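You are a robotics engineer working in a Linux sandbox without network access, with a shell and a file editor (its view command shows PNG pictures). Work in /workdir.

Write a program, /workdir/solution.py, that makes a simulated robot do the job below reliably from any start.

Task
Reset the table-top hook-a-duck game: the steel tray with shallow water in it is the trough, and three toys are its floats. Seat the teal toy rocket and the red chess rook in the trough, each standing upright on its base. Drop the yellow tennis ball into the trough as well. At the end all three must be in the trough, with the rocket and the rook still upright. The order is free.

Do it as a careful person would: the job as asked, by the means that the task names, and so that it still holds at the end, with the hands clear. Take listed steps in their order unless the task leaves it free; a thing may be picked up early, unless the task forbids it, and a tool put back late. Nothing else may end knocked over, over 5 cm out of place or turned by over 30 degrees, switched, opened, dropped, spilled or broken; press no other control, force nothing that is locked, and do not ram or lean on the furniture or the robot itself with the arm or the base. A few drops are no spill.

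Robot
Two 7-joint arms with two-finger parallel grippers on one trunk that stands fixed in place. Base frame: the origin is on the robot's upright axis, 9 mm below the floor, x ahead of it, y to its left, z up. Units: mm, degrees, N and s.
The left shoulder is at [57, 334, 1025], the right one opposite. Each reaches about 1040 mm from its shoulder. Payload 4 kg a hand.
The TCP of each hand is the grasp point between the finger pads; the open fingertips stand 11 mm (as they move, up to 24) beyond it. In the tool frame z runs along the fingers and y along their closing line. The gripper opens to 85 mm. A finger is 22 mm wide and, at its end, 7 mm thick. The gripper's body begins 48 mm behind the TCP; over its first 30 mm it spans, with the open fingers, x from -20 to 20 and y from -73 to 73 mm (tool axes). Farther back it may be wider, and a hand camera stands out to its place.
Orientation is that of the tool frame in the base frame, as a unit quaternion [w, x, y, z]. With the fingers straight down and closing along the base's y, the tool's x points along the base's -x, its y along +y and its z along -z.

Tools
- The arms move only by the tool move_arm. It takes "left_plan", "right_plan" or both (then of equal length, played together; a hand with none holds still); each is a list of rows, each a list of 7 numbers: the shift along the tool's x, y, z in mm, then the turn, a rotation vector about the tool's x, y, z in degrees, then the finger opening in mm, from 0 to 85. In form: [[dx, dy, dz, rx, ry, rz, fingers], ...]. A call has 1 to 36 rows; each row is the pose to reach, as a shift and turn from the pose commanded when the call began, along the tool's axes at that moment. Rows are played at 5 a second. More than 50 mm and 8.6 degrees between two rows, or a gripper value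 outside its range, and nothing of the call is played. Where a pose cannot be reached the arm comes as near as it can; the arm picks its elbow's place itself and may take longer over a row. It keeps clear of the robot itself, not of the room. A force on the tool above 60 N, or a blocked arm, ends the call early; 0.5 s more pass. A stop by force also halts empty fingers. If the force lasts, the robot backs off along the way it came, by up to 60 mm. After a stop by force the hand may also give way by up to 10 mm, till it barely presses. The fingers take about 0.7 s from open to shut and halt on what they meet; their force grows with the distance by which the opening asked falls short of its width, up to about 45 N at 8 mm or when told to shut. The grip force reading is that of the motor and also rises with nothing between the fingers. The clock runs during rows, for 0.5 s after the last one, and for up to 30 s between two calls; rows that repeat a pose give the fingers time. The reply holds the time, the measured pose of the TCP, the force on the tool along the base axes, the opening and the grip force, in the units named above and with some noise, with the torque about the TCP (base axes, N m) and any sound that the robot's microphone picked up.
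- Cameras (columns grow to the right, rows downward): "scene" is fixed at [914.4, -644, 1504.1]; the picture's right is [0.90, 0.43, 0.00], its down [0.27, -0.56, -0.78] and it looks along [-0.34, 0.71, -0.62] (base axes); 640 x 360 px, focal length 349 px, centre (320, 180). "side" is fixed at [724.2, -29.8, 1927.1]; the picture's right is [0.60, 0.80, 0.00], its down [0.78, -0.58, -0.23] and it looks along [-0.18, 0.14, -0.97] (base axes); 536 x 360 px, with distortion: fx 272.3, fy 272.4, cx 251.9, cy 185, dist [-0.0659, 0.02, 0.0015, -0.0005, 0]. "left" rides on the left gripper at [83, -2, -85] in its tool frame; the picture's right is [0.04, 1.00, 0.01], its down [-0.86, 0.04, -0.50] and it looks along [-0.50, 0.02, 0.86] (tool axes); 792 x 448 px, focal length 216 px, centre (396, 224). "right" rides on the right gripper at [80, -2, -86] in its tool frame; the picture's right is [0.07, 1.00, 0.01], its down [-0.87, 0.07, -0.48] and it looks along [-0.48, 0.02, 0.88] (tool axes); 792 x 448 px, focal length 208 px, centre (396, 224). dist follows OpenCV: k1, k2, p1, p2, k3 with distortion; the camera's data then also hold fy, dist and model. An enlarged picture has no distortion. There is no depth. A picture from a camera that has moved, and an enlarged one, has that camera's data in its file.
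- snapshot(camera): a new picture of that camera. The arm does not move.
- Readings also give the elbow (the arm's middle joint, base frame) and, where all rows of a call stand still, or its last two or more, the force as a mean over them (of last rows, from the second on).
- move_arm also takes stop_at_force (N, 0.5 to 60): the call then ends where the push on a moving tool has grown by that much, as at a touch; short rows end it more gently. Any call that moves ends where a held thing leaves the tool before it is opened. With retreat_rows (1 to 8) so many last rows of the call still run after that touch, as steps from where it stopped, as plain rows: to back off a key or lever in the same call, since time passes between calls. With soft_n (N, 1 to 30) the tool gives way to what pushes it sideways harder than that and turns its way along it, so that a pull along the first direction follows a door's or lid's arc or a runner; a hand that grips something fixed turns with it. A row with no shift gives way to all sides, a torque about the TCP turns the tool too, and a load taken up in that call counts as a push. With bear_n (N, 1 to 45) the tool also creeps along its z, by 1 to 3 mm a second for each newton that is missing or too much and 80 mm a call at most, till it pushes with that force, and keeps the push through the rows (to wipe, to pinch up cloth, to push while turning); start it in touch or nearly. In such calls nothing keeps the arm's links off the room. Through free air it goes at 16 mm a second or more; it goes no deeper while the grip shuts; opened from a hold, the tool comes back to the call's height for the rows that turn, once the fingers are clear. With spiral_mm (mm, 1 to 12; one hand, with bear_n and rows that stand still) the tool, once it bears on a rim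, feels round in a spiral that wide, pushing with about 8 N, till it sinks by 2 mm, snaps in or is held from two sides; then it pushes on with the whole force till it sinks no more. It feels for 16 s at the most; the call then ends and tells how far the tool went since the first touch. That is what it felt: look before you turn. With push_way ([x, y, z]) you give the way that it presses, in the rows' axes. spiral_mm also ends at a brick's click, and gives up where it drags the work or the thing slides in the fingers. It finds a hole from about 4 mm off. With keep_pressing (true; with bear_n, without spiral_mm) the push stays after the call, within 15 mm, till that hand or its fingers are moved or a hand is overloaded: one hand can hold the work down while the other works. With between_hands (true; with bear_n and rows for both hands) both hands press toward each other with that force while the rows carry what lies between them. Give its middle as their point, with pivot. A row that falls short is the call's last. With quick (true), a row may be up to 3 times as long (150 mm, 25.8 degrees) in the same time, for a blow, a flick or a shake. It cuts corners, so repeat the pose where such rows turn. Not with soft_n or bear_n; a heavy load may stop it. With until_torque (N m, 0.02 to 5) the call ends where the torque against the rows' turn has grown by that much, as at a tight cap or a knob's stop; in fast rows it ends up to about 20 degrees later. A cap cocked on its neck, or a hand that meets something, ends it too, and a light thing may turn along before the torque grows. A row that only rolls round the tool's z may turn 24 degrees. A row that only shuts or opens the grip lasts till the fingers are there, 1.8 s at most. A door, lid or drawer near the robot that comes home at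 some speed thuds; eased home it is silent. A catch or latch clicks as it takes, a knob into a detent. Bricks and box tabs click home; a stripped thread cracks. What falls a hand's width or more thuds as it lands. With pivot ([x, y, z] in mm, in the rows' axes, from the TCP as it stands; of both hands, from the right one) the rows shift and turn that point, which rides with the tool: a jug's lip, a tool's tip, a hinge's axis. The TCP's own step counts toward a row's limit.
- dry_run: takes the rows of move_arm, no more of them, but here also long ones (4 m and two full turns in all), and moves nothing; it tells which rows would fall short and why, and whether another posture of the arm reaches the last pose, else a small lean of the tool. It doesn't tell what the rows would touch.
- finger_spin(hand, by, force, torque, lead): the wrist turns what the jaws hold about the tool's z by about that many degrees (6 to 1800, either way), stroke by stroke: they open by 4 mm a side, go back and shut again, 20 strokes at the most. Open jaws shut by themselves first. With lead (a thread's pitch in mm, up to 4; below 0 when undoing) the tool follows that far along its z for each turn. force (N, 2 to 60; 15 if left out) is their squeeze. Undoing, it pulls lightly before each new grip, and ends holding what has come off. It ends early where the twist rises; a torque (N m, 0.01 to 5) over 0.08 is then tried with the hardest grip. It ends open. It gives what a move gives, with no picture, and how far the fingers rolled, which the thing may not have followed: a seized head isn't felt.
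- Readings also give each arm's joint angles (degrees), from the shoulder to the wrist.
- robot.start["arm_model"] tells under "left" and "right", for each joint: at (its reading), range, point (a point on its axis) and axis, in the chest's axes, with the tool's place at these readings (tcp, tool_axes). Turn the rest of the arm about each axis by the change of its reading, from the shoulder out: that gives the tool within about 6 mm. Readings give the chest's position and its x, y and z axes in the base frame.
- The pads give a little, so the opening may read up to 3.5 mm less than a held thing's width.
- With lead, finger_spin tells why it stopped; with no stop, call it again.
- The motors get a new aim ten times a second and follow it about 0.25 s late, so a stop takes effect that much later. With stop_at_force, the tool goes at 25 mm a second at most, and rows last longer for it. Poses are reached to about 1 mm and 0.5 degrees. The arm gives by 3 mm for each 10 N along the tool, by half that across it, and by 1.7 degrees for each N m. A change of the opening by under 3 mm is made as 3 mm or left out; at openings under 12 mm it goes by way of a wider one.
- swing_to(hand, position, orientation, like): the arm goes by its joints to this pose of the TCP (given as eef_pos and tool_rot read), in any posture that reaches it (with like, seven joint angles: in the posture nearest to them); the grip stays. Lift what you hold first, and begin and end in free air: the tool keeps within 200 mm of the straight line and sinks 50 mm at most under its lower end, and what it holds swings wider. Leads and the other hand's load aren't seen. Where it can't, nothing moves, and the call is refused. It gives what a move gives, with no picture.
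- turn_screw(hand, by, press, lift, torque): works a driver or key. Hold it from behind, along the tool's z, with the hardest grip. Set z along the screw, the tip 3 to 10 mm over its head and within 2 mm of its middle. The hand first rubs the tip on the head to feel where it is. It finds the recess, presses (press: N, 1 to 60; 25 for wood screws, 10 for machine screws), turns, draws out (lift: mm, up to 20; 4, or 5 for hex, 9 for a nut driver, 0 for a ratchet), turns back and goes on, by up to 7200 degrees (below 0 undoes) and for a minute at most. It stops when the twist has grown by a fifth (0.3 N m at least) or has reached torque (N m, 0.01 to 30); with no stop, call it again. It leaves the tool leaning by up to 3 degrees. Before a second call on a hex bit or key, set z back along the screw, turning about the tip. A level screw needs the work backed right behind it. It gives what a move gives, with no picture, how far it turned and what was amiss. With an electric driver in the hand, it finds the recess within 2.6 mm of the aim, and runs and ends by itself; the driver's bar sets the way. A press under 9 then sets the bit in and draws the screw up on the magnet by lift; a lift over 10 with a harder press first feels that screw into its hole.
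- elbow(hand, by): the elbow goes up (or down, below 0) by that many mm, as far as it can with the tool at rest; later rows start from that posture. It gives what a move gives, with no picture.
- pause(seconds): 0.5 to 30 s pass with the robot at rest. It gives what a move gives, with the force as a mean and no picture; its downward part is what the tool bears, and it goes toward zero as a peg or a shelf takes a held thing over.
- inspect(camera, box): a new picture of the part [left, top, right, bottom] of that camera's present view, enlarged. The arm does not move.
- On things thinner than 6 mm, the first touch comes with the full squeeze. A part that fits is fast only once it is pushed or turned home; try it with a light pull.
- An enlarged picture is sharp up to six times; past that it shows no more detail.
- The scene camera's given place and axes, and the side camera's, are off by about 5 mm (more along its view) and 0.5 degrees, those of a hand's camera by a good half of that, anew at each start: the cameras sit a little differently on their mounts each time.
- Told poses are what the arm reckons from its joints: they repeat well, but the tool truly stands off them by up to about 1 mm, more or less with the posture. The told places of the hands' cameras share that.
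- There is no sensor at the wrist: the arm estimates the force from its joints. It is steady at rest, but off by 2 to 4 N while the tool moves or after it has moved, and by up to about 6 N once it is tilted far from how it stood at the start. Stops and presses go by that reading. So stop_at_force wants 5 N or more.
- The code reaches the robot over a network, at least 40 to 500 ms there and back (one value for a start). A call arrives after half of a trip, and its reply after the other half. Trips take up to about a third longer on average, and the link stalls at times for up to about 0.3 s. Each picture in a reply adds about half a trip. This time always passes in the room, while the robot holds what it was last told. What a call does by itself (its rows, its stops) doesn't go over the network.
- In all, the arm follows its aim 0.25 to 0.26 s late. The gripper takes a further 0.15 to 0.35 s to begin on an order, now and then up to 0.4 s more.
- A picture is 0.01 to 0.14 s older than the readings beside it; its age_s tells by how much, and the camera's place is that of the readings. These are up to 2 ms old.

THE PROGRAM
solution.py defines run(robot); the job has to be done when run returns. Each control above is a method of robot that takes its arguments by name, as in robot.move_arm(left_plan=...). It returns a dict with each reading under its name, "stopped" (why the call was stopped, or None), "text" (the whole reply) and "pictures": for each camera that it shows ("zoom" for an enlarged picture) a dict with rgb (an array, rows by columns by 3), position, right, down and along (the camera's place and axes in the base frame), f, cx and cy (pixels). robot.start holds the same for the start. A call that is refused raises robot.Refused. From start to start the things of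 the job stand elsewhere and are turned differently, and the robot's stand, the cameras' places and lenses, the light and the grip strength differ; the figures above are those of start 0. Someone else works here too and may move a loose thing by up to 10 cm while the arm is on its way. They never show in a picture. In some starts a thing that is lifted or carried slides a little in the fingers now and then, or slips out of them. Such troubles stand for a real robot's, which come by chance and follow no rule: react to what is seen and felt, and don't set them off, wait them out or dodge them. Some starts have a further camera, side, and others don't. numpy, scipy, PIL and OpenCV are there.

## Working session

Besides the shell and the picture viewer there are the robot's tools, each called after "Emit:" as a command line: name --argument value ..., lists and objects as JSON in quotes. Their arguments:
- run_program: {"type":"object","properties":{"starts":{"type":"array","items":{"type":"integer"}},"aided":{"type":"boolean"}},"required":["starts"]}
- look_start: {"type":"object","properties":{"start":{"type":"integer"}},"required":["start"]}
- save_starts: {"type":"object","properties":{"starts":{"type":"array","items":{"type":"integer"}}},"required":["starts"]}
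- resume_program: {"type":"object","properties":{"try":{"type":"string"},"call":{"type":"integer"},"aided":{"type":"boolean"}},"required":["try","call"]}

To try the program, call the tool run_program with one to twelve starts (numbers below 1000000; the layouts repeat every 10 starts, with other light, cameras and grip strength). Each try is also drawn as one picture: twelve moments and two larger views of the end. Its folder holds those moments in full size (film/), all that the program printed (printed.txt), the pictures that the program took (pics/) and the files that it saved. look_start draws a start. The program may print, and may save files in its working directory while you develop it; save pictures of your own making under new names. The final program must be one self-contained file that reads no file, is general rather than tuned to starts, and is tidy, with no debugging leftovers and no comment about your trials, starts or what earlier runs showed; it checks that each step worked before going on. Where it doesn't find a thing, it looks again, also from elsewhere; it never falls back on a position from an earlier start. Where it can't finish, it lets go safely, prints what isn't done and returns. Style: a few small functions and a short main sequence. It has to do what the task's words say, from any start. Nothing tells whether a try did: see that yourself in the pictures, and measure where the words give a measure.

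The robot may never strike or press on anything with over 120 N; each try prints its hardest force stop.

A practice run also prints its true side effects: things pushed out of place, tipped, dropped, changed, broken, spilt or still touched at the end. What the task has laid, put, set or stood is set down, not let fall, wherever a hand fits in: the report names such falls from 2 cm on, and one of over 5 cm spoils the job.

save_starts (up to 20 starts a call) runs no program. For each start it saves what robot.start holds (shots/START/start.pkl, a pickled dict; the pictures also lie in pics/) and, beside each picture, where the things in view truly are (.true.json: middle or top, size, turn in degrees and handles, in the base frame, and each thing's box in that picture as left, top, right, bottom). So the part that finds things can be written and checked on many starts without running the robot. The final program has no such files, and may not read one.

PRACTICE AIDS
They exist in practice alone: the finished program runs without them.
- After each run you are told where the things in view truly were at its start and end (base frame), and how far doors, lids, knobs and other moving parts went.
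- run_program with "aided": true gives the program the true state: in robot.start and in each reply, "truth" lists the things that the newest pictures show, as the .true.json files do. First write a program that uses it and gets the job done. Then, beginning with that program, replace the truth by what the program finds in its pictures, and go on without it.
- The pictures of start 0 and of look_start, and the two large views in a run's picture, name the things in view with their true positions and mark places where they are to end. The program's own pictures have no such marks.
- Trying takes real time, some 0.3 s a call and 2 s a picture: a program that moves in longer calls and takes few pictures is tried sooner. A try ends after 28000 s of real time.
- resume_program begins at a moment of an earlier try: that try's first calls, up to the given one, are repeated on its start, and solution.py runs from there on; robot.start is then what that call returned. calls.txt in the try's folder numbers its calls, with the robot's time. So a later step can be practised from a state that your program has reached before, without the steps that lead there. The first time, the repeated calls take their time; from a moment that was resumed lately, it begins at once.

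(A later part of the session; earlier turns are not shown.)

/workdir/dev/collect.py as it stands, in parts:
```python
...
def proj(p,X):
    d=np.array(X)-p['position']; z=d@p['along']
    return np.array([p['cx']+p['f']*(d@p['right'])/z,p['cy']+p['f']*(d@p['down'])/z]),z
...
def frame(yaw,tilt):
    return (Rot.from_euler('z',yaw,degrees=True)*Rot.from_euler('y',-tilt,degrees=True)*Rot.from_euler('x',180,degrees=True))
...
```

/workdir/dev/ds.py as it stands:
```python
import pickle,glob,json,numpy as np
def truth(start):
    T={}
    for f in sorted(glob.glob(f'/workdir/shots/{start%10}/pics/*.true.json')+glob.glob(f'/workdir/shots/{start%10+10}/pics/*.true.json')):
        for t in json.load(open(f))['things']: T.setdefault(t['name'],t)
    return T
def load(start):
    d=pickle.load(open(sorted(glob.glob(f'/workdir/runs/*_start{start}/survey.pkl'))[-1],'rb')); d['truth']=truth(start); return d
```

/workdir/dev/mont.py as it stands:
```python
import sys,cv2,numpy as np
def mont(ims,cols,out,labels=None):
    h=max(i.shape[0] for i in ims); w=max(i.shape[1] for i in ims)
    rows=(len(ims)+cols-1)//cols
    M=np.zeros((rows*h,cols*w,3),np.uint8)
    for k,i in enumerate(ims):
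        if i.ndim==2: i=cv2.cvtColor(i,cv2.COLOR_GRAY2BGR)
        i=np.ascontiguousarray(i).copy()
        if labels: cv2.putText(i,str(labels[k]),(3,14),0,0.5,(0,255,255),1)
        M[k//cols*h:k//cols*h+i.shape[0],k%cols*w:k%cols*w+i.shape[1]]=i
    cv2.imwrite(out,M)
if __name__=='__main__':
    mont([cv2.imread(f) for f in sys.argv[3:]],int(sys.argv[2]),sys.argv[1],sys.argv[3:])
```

View /workdir/tmp/a.png

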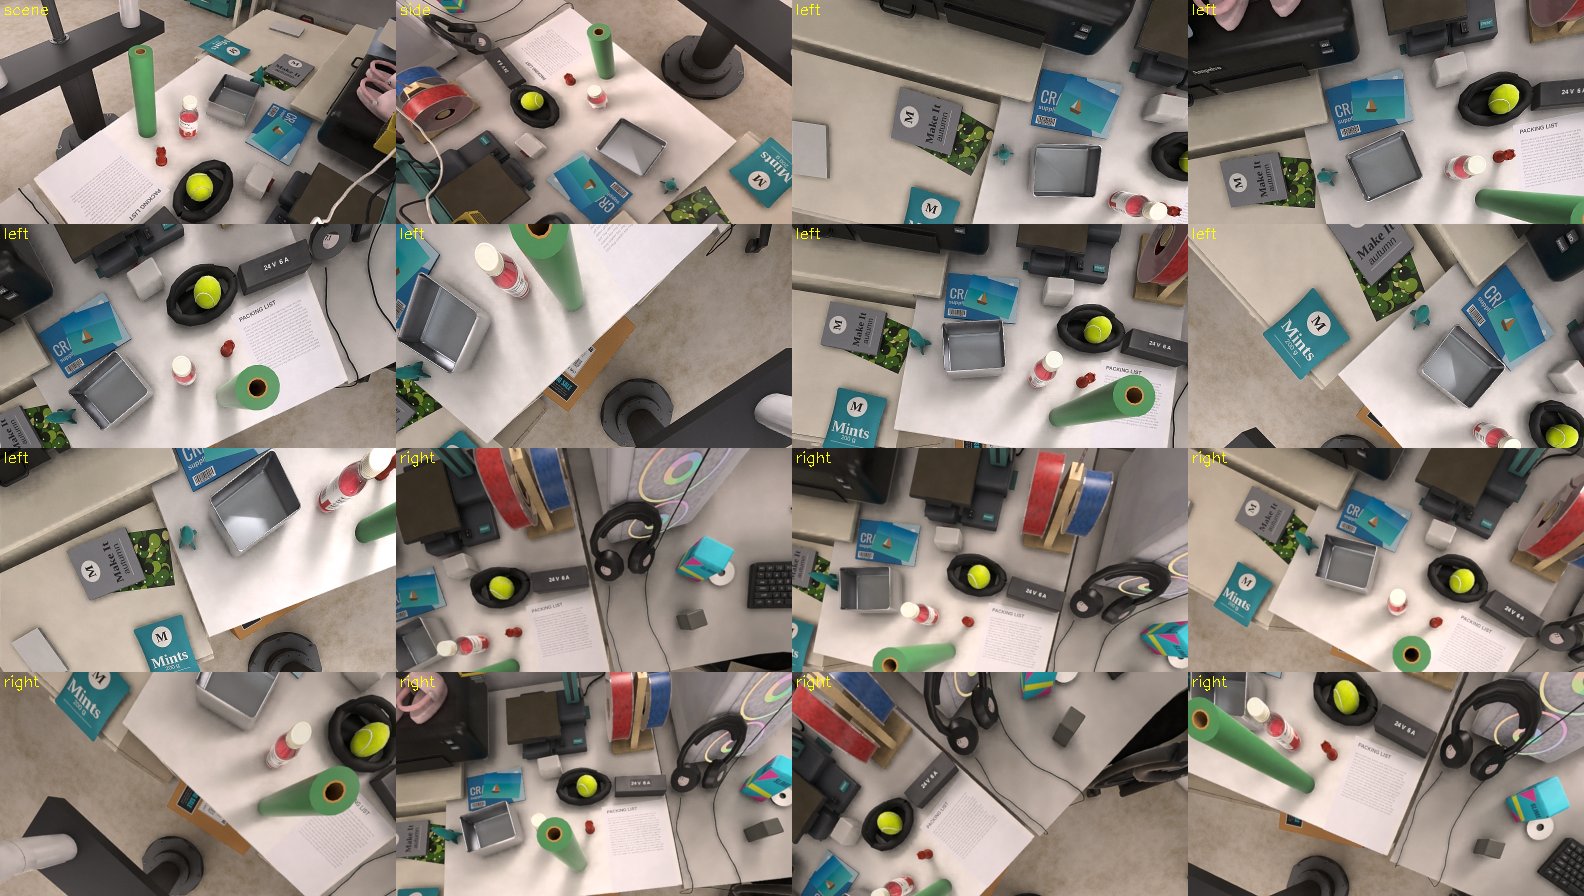

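```bash
cd /workdir
cat > dev/p1.py <<'E'
import itertools, time
import cv2, numpy as np
from scipy.optimize import least_squares
from scipy.spatial.transform import Rotation as Rot
class View:
    def __init__(self, camera, picture):
        self.camera, self.rgb, self.f = camera, picture["rgb"], picture["f"]
        self.centre = np.array([picture["cx"], picture["cy"]]) - 0.5
        self.told = np.array(picture["position"]), np.array([picture[k] for k in ("right", "down", "along")])
        self.place, self.axes = self.told
    def correct(self, mount):
        place, axes = self.told
        self.place, self.axes = place + mount[:3] @ axes, Rot.from_rotvec(mount[3:6], degrees=True).as_matrix() @ axes
    def project(self, points):
        local = (points - self.place) @ self.axes.T
        return self.centre + self.f * local[..., :2] / np.maximum(local[..., 2:], 1.0)
    def rays(self, pixels):
        r = np.c_[(np.atleast_2d(pixels) - self.centre) / self.f, np.ones(len(np.atleast_2d(pixels)))] @ self.axes
        return r / np.linalg.norm(r, axis=1, keepdims=True)
def ray_gap(a,b,pa,pb):
    base=b.place-a.place; base=base/np.linalg.norm(base)
    ra,rb=a.rays(pa),b.rays(pb)
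    na,nb=np.cross(base,ra),np.cross(base,rb)
    return (na*rb).sum(1)/np.sqrt((na**2+nb**2).sum(1))*1000
def calibrate(views):
    sift=cv2.SIFT_create(1200)
    F=[sift.detectAndCompute(cv2.cvtColor(v.rgb,cv2.COLOR_RGB2GRAY),None) for v in views]
    pairs=[]
    for i,j in itertools.combinations(range(len(views)),2):
        m=[a for a,b in cv2.BFMatcher().knnMatch(F[i][1],F[j][1],k=2) if a.distance<0.72*b.distance]
        if len(m)<8: continue
        pa=np.array([F[i][0][a.queryIdx].pt for a in m])-.25; pb=np.array([F[j][0][a.trainIdx].pt for a in m])-.25
        ok=abs(ray_gap(views[i],views[j],pa,pb))<40
        pairs.append((views[i],views[j],pa[ok],pb[ok]))
    cams=sorted({v.camera for v in views})
    spread=np.array([np.array([3,3,5,.3,.3,.3])*(1 if c in('left','right') else 1.8) for c in cams])
    def res(x):
        for v in views: v.correct((x.reshape(-1,6)*spread)[cams.index(v.camera)])
        return np.concatenate([ray_gap(*p) for p in pairs]+[np.repeat(x,100)*.3])
    x=np.zeros(spread.size)
    for sc in (5,1):
        x=least_squares(res,x,loss='cauchy',f_scale=sc,max_nfev=15).x
    r=res(x)
    return dict(zip(cams,x.reshape(-1,6)*spread)),np.median(abs(r)),len(r)
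def tri(views,px):
    A=np.zeros((3,3));b=np.zeros(3)
    for v,p in zip(views,px):
        M=np.eye(3)-np.outer(p,p);A+=M;b+=M@v.place
    return np.linalg.solve(A,b)
def ballray(v,c,r):
    hsv=cv2.cvtColor(v.rgb,cv2.COLOR_RGB2HSV)
    m=((hsv[...,0]>24)&(hsv[...,0]<48)&(hsv[...,1]>130)&(hsv[...,2]>50)).astype(np.uint8)
    ys,xs=np.nonzero(m); 
    if not len(xs): return
    R=v.rays(np.c_[xs,ys]); d=c-v.place; D=np.linalg.norm(d)
    k=np.linalg.norm(np.cross(R,d),axis=1)<r+14
    if k.sum()<50: return
    h=cv2.convexHull(np.c_[xs,ys][k])[:,0]; R=v.rays(h)
    n=np.linalg.lstsq(R,np.ones(len(R)),rcond=None)[0]; 
    a=np.arccos(min(1,1/np.linalg.norm(n))); n/=np.linalg.norm(n)
    if np.std(np.arccos(R@n))*D<.9 and abs(a*D-r)<3: return n
if __name__=='__main__':
    from ds import *
    np.set_printoptions(precision=1,suppress=True,linewidth=200)
    for s in range(20,30):
        d=load(s); V=[View(p['hand'],p) for p in d['views']]
        c=np.array(d['truth']['tennis ball']['centre']); r=d['truth']['tennis ball']['size'][0]/2
        def err():
            o=[]
            for h in('left','right'):
                L=[(v,ballray(v,c,r)) for v in V if v.camera==h]; L=[l for l in L if l[1] is not None]
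                o.append(tri(*zip(*L))-c if len(L)>1 else None)
            for v in V[:2]:
                n=ballray(v,c,r); o.append(None if n is None else round(float(np.linalg.norm(np.cross(n,c-v.place))),1))
            return o
        e0=err(); t=time.time(); M,med,n=calibrate(V)
        print(s,*e0,'->',*err(),round(med,2),n,round(time.time()-t,1),M['left'],M['right'])
E
cd dev; python3 p1.py
```

```text
20 None [ 0.1 -1.4 -0. ] 2.9 5.3 -> None [-0.2 -0.1  0.1] 1.0 0.4 0.22 8333 3.8 [-0.9 -0.1 -7.3 -0.1 -0.1  0.1] [-2.3  0.4  0.4 -0.  -0.1  0. ]
21 [-0.2 -0.7 -1.8] [ 0.7  1.2 -2.5] None 1.8 -> [-1.2 -1.4 -0.6] [-1.3 -1.6 -0.1] None 1.9 0.29 9941 4.1 [-0.7  2.3 -2.  -0.2  0.1 -0.3] [ 1.2  1.2 -1.1  0.  -0.2  0. ]
22 [ 3.8 -2.1  4.6] [-1.9 -3.8  0.9] 12.4 4.4 -> [ 1.3 -0.2  0.4] [ 1.8  0.1 -0.4] 1.9 1.6 0.29 9084 3.6 [-0.8  1.7  7.  -0.1  0.1 -0.1] [-1.1 -3.9 -2.7  0.1  0.1  0.1]
23 [ 2.7 -1.3  7.4] [ 0.4  0.6 -3.1] None 2.8 -> [1.1 0.1 0.4] [ 1.6 -0.2 -0.3] None 1.5 0.24 7234 3.8 [-1.8 -1.7  7.7  0.1  0.1 -0.2] [-0.3 -1.4 -4.7  0.1 -0.2  0. ]
24 [-0.2 -3.9  5.4] [ 0.2 -1.1 -1.3] 4.8 6.2 -> [-1.2  0.1  2.3] [-1.1 -0.1  1.8] 2.8 1.3 0.24 8277 3.1 [-1.8  0.6  2.9 -0.   0.3 -0.2] [-1.4  1.7 -2.2 -0.1 -0.3  0.2]
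25 [ 4.4 -1.  -9.1] [-2.  -1.  -1.5] None 7.3 -> [1.6 1.5 0.4] [1. 1. 2.] None 2.0 0.27 6967 3.1 [-2.7  1.6 -6.1  0.1 -0.2  0. ] [-1.1 -1.  -5.1 -0.1  0.1 -0.1]
26 [ 5.5 -1.9 -8. ] [-3.4 -0.4  1. ] 4.7 4.5 -> [-2.   0.6 -0. ] [-2.   0.6  1.8] 2.6 2.5 0.33 7369 3.2 [-2.3  4.   0.4  0.1 -0.4 -0.1] [-2.1  0.8 -0.6 -0.2 -0.1 -0. ]
27 [  6.   -8.3 -14.3] [-6.8  1.5 -0.2] None 5.0 -> [ 2.  -3.9 -5. ] [-2.1 -0.7  1.8] None 1.3 0.36 7130 5.9 [-3.7  1.3 -4.2  0.1 -0.2 -0.1] [-2.4 -0.7 -2.3 -0.3 -0.2 -0.5]
28 [ 0.2 -1.6  1.8] [-1.   3.1  2.4] 4.9 3.9 -> [-1.1 -2.5 -0.2] [-1.4 -2.2 -0.2] 5.5 2.5 0.27 8267 3.9 [ 1.9 -0.7  0.7  0.1  0.1 -0.1] [ 3.7 -0.1  3.7  0.  -0.1 -0.3]
29 [-4.8  5.3 -5.5] [2.1 2.5 0.8] 4.8 2.6 -> [-1.3  0.4  1.7] [-0.3  0.5 -0.2] 1.9 0.4 0.3 9419 5.4 [ 0.6  0.8 -7.6 -0.3 -0.3 -0.1] [-0.9  3.   4.7 -0.2 -0.1 -0.2]
```

```bash
cd /workdir/dev; cat > p2.py <<'E'
from p1 import *
from ds import *
from mont import mont
import pickle,os
from scipy.optimize import minimize
np.set_printoptions(precision=3,suppress=True,linewidth=200)
def calviews(s):
    d=load(s); V=[View(p['hand'],p) for p in d['views']]
    f=f'/workdir/tmp/cal{s}.pkl'
    if not os.path.exists(f): pickle.dump(calibrate(V)[0],open(f,'wb'))
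    M=pickle.load(open(f,'rb'))
    for v in V: v.correct(M[v.camera])
    return d,V,M
def wb(rgb):
    s=rgb[::4,::4].reshape(-1,3).astype(np.float32); mx=s.max(1); mn=s.min(1)
    k=(mx-mn<0.3*mx)&(mx>70)&(mx<250)
    g=np.median(s[k]/s[k].mean(1,keepdims=True),axis=0)
    return cv2.cvtColor(rgb/g.astype(np.float32)/255,cv2.COLOR_RGB2HSV)
def ring(*rz):
    a=np.linspace(0,2*np.pi,16,endpoint=False)
    return np.concatenate([np.c_[r*np.cos(a),r*np.sin(a),np.full(16,z)] for r,z in rz])
def rook(p): return [ring((1,0),(1,p[0])),ring((p[1],p[0]),(p[2],p[3])),ring((p[4],p[3]),(p[4],p[5]),(p[6],1))]
def rocket(p):
    body=ring((p[0],p[1]),(p[2],p[3]),(p[4],p[5]),(p[6],p[7]),(p[8],1))
    fins=[np.array([(r,t,z) for r,z in((p[0]*.9,p[9]),(1,0),(p[10],p[11]),(p[2]*.9,p[12])) for t in(-p[13],p[13])])@Rot.from_euler('z',a,degrees=True).as_matrix().T for a in(0,90,180,270)]
    return [body]+fins
if __name__=='__main__':
  ims=[]
  for name,h0,fn,p0 in(('chess rook',0,rook,[.13,.72,.52,.73,.8,.9,.7]),('toy rocket',182,rocket,[.35,.08,.6,.35,.58,.6,.35,.82,.04,.08,.95,.2,.4,.06])):
    data=[]
    for s in range(20,30):
        d,V,M=calviews(s); z=d['zooms'].get(name)
        if z is None: continue
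        v=View('scene',z); v.correct(M['scene']); t=d['truth'][name]; hsv=wb(v.rgb)
        m=((abs((hsv[...,0]-h0+180)%360-180)<25)&(hsv[...,1]>.4)).astype(np.uint8)
        def rend(p,v=v,t=t,m=m):
            im=np.zeros_like(m)
            for P in fn(p):
                W=(P*[t['size'][0]/2,t['size'][0]/2,t['size'][2]])@Rot.from_euler('z',t['yaw'],degrees=True).as_matrix().T+[*t['centre'][:2],t['foot_top_z'][0]]
                cv2.fillConvexPoly(im,cv2.convexHull((v.project(W)*16).astype(np.int32)),1,shift=4)
            return im
        r=rend(p0); k=cv2.erode(r,np.ones((25,25)))>0
        if k.sum(): print(name,s,np.percentile((hsv[k][:,0]-h0+180)%360-180,[5,50,95]).round(),np.percentile(hsv[k][:,1],[5,50,95]).round(2),np.percentile(hsv[k][:,2],[5,50,95]).round(2))
        if abs(m.sum()/max(1,r.sum())-1)<.25 and not(m[0].any() or m[-1].any()): data.append((v,m,rend))
    def shifted(m,r):
        a,b=cv2.moments(m),cv2.moments(r)
        return cv2.warpAffine(r,np.float32([[1,0,a['m10']/a['m00']-b['m10']/b['m00']],[0,1,a['m01']/a['m00']-b['m01']/b['m00']]]),m.shape[::-1])
    cost=lambda p:np.mean([(shifted(m,rend(p))!=m).sum()/m.sum() for v,m,rend in data])
    p=np.array(p0)
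    for it in range(2): p=minimize(cost,p,method='Nelder-Mead',options=dict(initial_simplex=np.r_[[p],p+.04*np.eye(len(p))],maxfev=700,adaptive=True)).x
    print(name,len(data),cost(p0),cost(p),p)
    for v,m,rend in data[:5]:
        im=v.rgb[...,::-1].copy(); cv2.drawContours(im,cv2.findContours(shifted(m,rend(p)),0,1)[0],-1,(0,255,255)); ims.append(im[:,170:470])
  mont(ims,5,'../tmp/a.png')
E
python3 p2.py
```

```text
chess rook 20 [-3. -1.  1.] [0.52 0.66 0.72] [0.34 0.47 0.59]
chess rook 21 [6. 7. 9.] [0.64 0.71 0.78] [0.36 0.45 0.51]
chess rook 22 [4. 5. 7.] [0.64 0.75 0.82] [0.62 0.75 0.88]
chess rook 23 [-5. -3. -1.] [0.46 0.62 0.7 ] [0.31 0.43 0.54]
chess rook 24 [4. 5. 6.] [0.62 0.73 0.77] [0.43 0.55 0.64]
chess rook 25 [-5. -3. -2.] [0.59 0.67 0.72] [0.31 0.37 0.47]
chess rook 26 [6. 7. 7.] [0.61 0.73 0.77] [0.45 0.55 0.65]
chess rook 27 [-5. -3. -2.] [0.6  0.66 0.79] [0.28 0.41 0.53]
chess rook 28 [4. 6. 8.] [0.35 0.66 0.75] [0.31 0.43 0.56]
chess rook 29 [1. 2. 4.] [0.58 0.67 0.75] [0.31 0.4  0.52]
chess rook 8 0.0902160582598426 0.07187852918363252 [0.084 0.718 0.433 0.71  0.777 0.963 0.675]
toy rocket 20 [ 1.  6. 10.] [0.33 0.59 0.72] [0.24 0.29 0.38]
toy rocket 21 [0. 2. 5.] [0.53 0.63 0.67] [0.24 0.4  0.46]
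toy rocket 22 [-1.  1.  3.] [0.58 0.65 0.68] [0.36 0.5  0.57]
toy rocket 23 [-2. -0.  1.] [0.46 0.61 0.64] [0.28 0.41 0.48]
toy rocket 24 [5. 7. 9.] [0.48 0.64 0.68] [0.21 0.3  0.37]
toy rocket 25 [-10.  -7.  -5.] [0.43 0.59 0.63] [0.18 0.27 0.31]
toy rocket 26 [-4. -1.  1.] [0.33 0.66 0.71] [0.21 0.33 0.43]
toy rocket 27 [-9. -4. -2.] [0.32 0.6  0.68] [0.21 0.27 0.39]
toy rocket 28 [-1.  2.  3.] [0.38 0.57 0.6 ] [0.28 0.34 0.38]
toy rocket 29 [-4. -1.  1.] [0.48 0.64 0.71] [0.22 0.28 0.31]
toy rocket 2 0.29974459545660737 0.18759790327067716 [ 0.407  0.132  0.495  0.415  0.472  0.575  0.337  0.795  0.121  0.128  0.929  0.239  0.443 -0.002]
```

View /workdir/tmp/a.png

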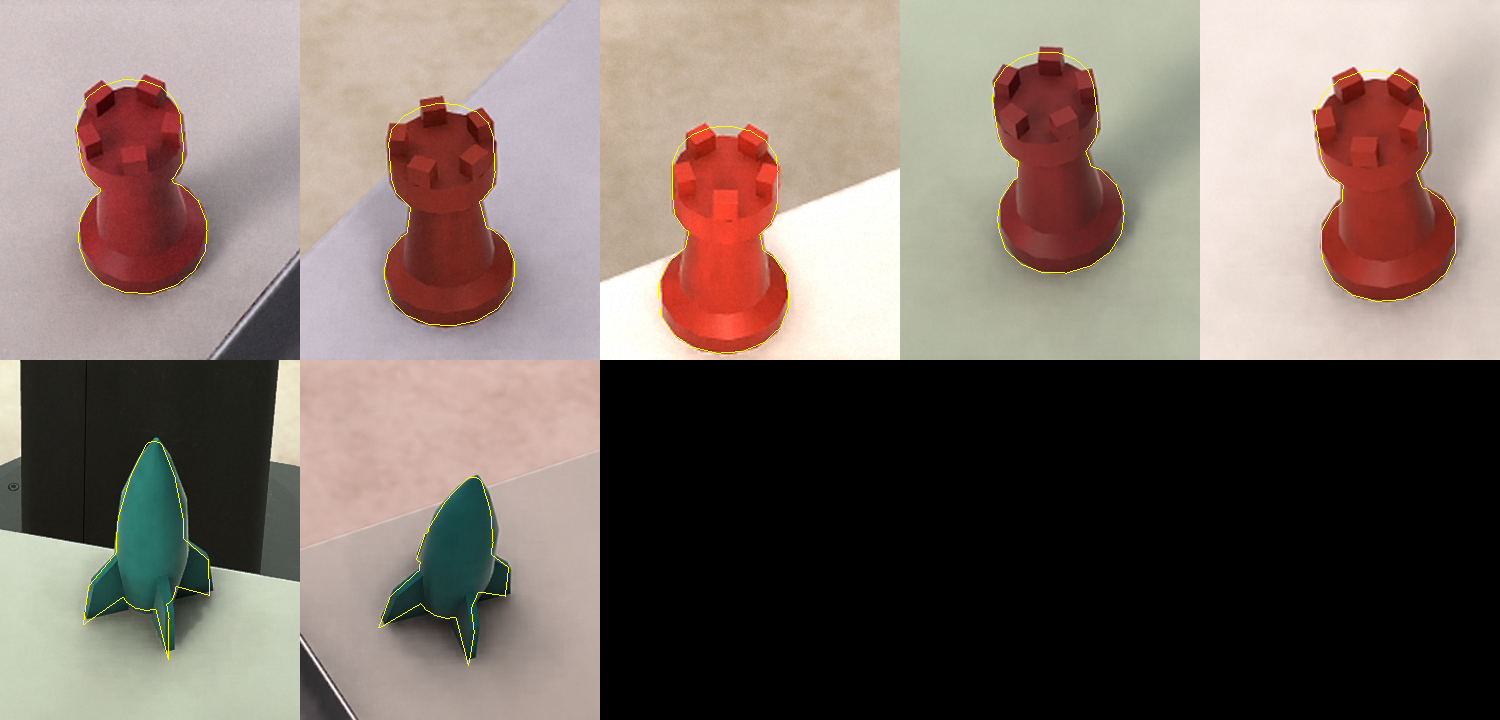

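```bash
cd /workdir/dev; sed -e "s/(('chess rook',0,rook,\[.13,.72,.52,.73,.8,.9,.7\]),('toy rocket',182,rocket,\[[^]]*\]))/(('toy rocket',182,rocket,[.36,.1,.5,.36,.5,.6,.33,.82,.06,.1,.92,.22,.42,.05]),)/" -e "s/if k.sum(): print.*/m=m*cv2.dilate(r,np.ones((31,31)))/" -e "s/-1)<.25/-1)<.16/" p2.py > p2b.py; python3 p2b.py
```

```text
toy rocket 7 0.23519181464061006 0.19879222049569184 [0.396 0.102 0.459 0.43  0.444 0.633 0.297 0.826 0.105 0.053 0.913 0.22  0.415 0.019]
```

View /workdir/tmp/a.png

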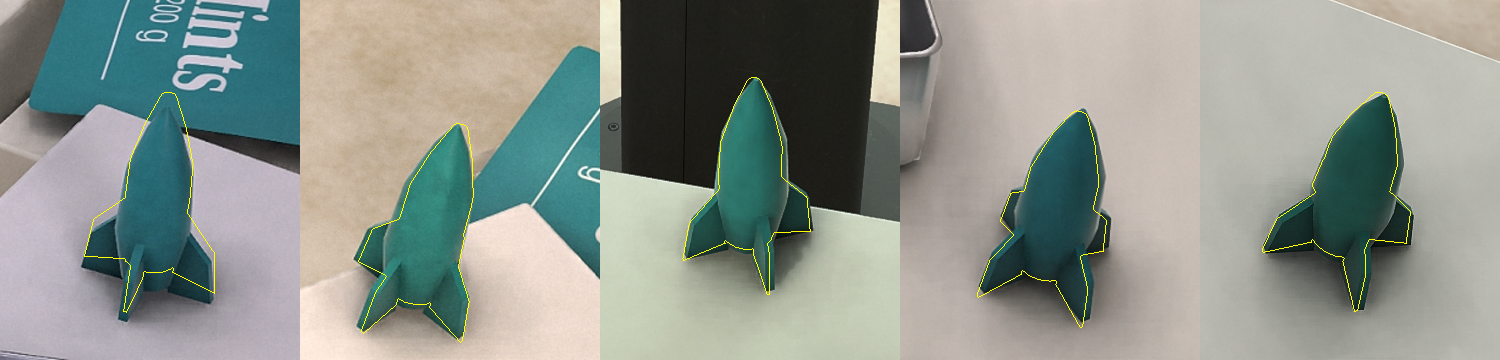

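```bash
cd /workdir/dev; sed -i -e "s/hsv\[...,1\]>.4/hsv[...,1]>.27/" -e "s/range(20,30)/(23,24,25,27,28,29)/" -e "s/ims.append(im\[:,170:470\])/im[(m>0)\&(shifted(m,rend(p))==0)]=(0,0,255); im[(m==0)\&(shifted(m,rend(p))>0)]=(255,0,0); ims.append(im[:,170:470])/" -e "s/-1)<.16/-1)<.4/" p2b.py; python3 p2b.py
```

```text
toy rocket 6 0.1027148506385898 0.07588754614593775 [0.404 0.089 0.486 0.407 0.473 0.615 0.31  0.817 0.097 0.041 0.906 0.238 0.416 0.046]
```

View /workdir/tmp/a.png

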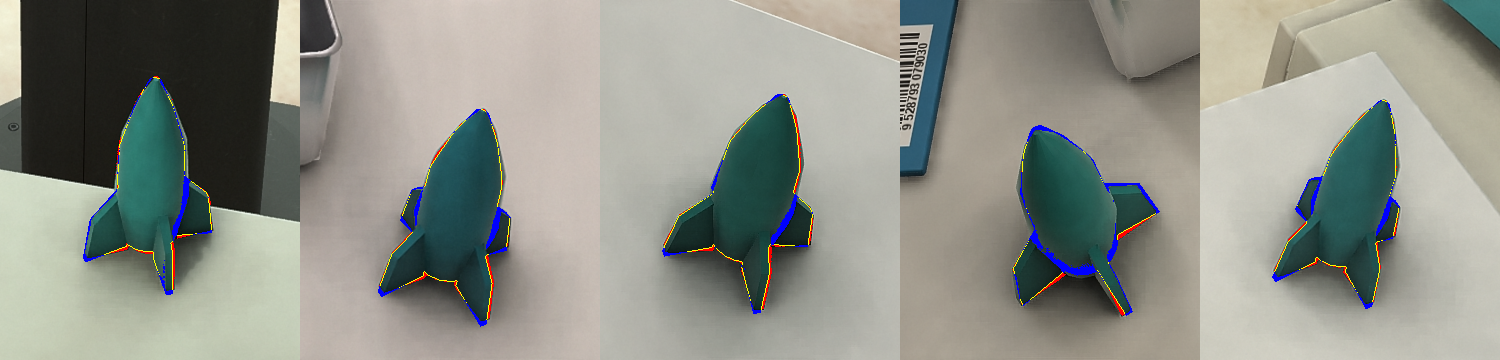

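```bash
cd /workdir/dev
cat > p3.py <<'E'
from p2 import *
CELL=2.; ORG=np.array([400.,-520.]); SHAPE=(350,560)
def warp(v,img,z,org=ORG,cell=CELL,shape=SHAPE,border=cv2.BORDER_CONSTANT):
    K=np.array([[v.f,0,v.centre[0]],[0,v.f,v.centre[1]],[0,0,1]])
    H=K@v.axes@np.c_[[0,cell,0],[cell,0,0],np.r_[org,z]-v.place]
    return cv2.warpPerspective(img,H,shape[::-1],flags=cv2.INTER_LINEAR|cv2.WARP_INVERSE_MAP,borderMode=border)
def sweep(V,levels):
    G=[cv2.GaussianBlur(np.sqrt(v.rgb.astype(np.float32).mean(2)),(0,0),.8) for v in V]
    O=[np.pad(np.ones(np.subtract(g.shape,12),np.float32),6) for g in G]
    blur=lambda a,s:cv2.GaussianBlur(a,(0,0),s)
    out=[]
    for z in levels:
        S=np.zeros(SHAPE,np.float32);Q=S.copy();N=S.copy()
        for v,g,o in zip(V,G,O):
            w=warp(v,g,z,border=cv2.BORDER_REPLICATE); m=warp(v,o,z)
            e=blur(w,.8)-blur(w,2)
            e=m*e/np.sqrt(blur(e*e,2.5)+.03**2)
            S+=e;Q+=e*e;N+=m
        out.append(blur((S*S-Q)/(N*(N-1)+12),2.5))
    return np.array(out)
if __name__=='__main__':
    import sys
    ims=[]
    for s in range(20,30):
        d,V,M=calviews(s); t0=d['truth']['chess rook']['foot_top_z'][0]
        L=np.arange(-60,370,4.); t=time.time()
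        vol=sweep(V,t0+L); print(s,time.time()-t)
        np.save(f'../tmp/vol{s}.npy',vol.astype(np.float16))
        h=L[vol.argmax(0)]; c=vol.max(0)
        im=cv2.applyColorMap(np.uint8(np.clip((h+30)/380,0,1)*255),cv2.COLORMAP_TURBO); im[c<.25]=0
        ims.append(im[::-1,::-1])
    mont(ims[:9],3,'../tmp/a.png',list(range(20,29)))
E
python3 p3.py
```

```text
20 6.117589950561523
21 6.739748001098633
22 6.235440969467163
23 6.054864883422852
24 5.791882276535034
25 5.97307825088501
26 5.575002193450928
27 5.395024538040161
28 5.422139406204224
29 5.655038118362427
```

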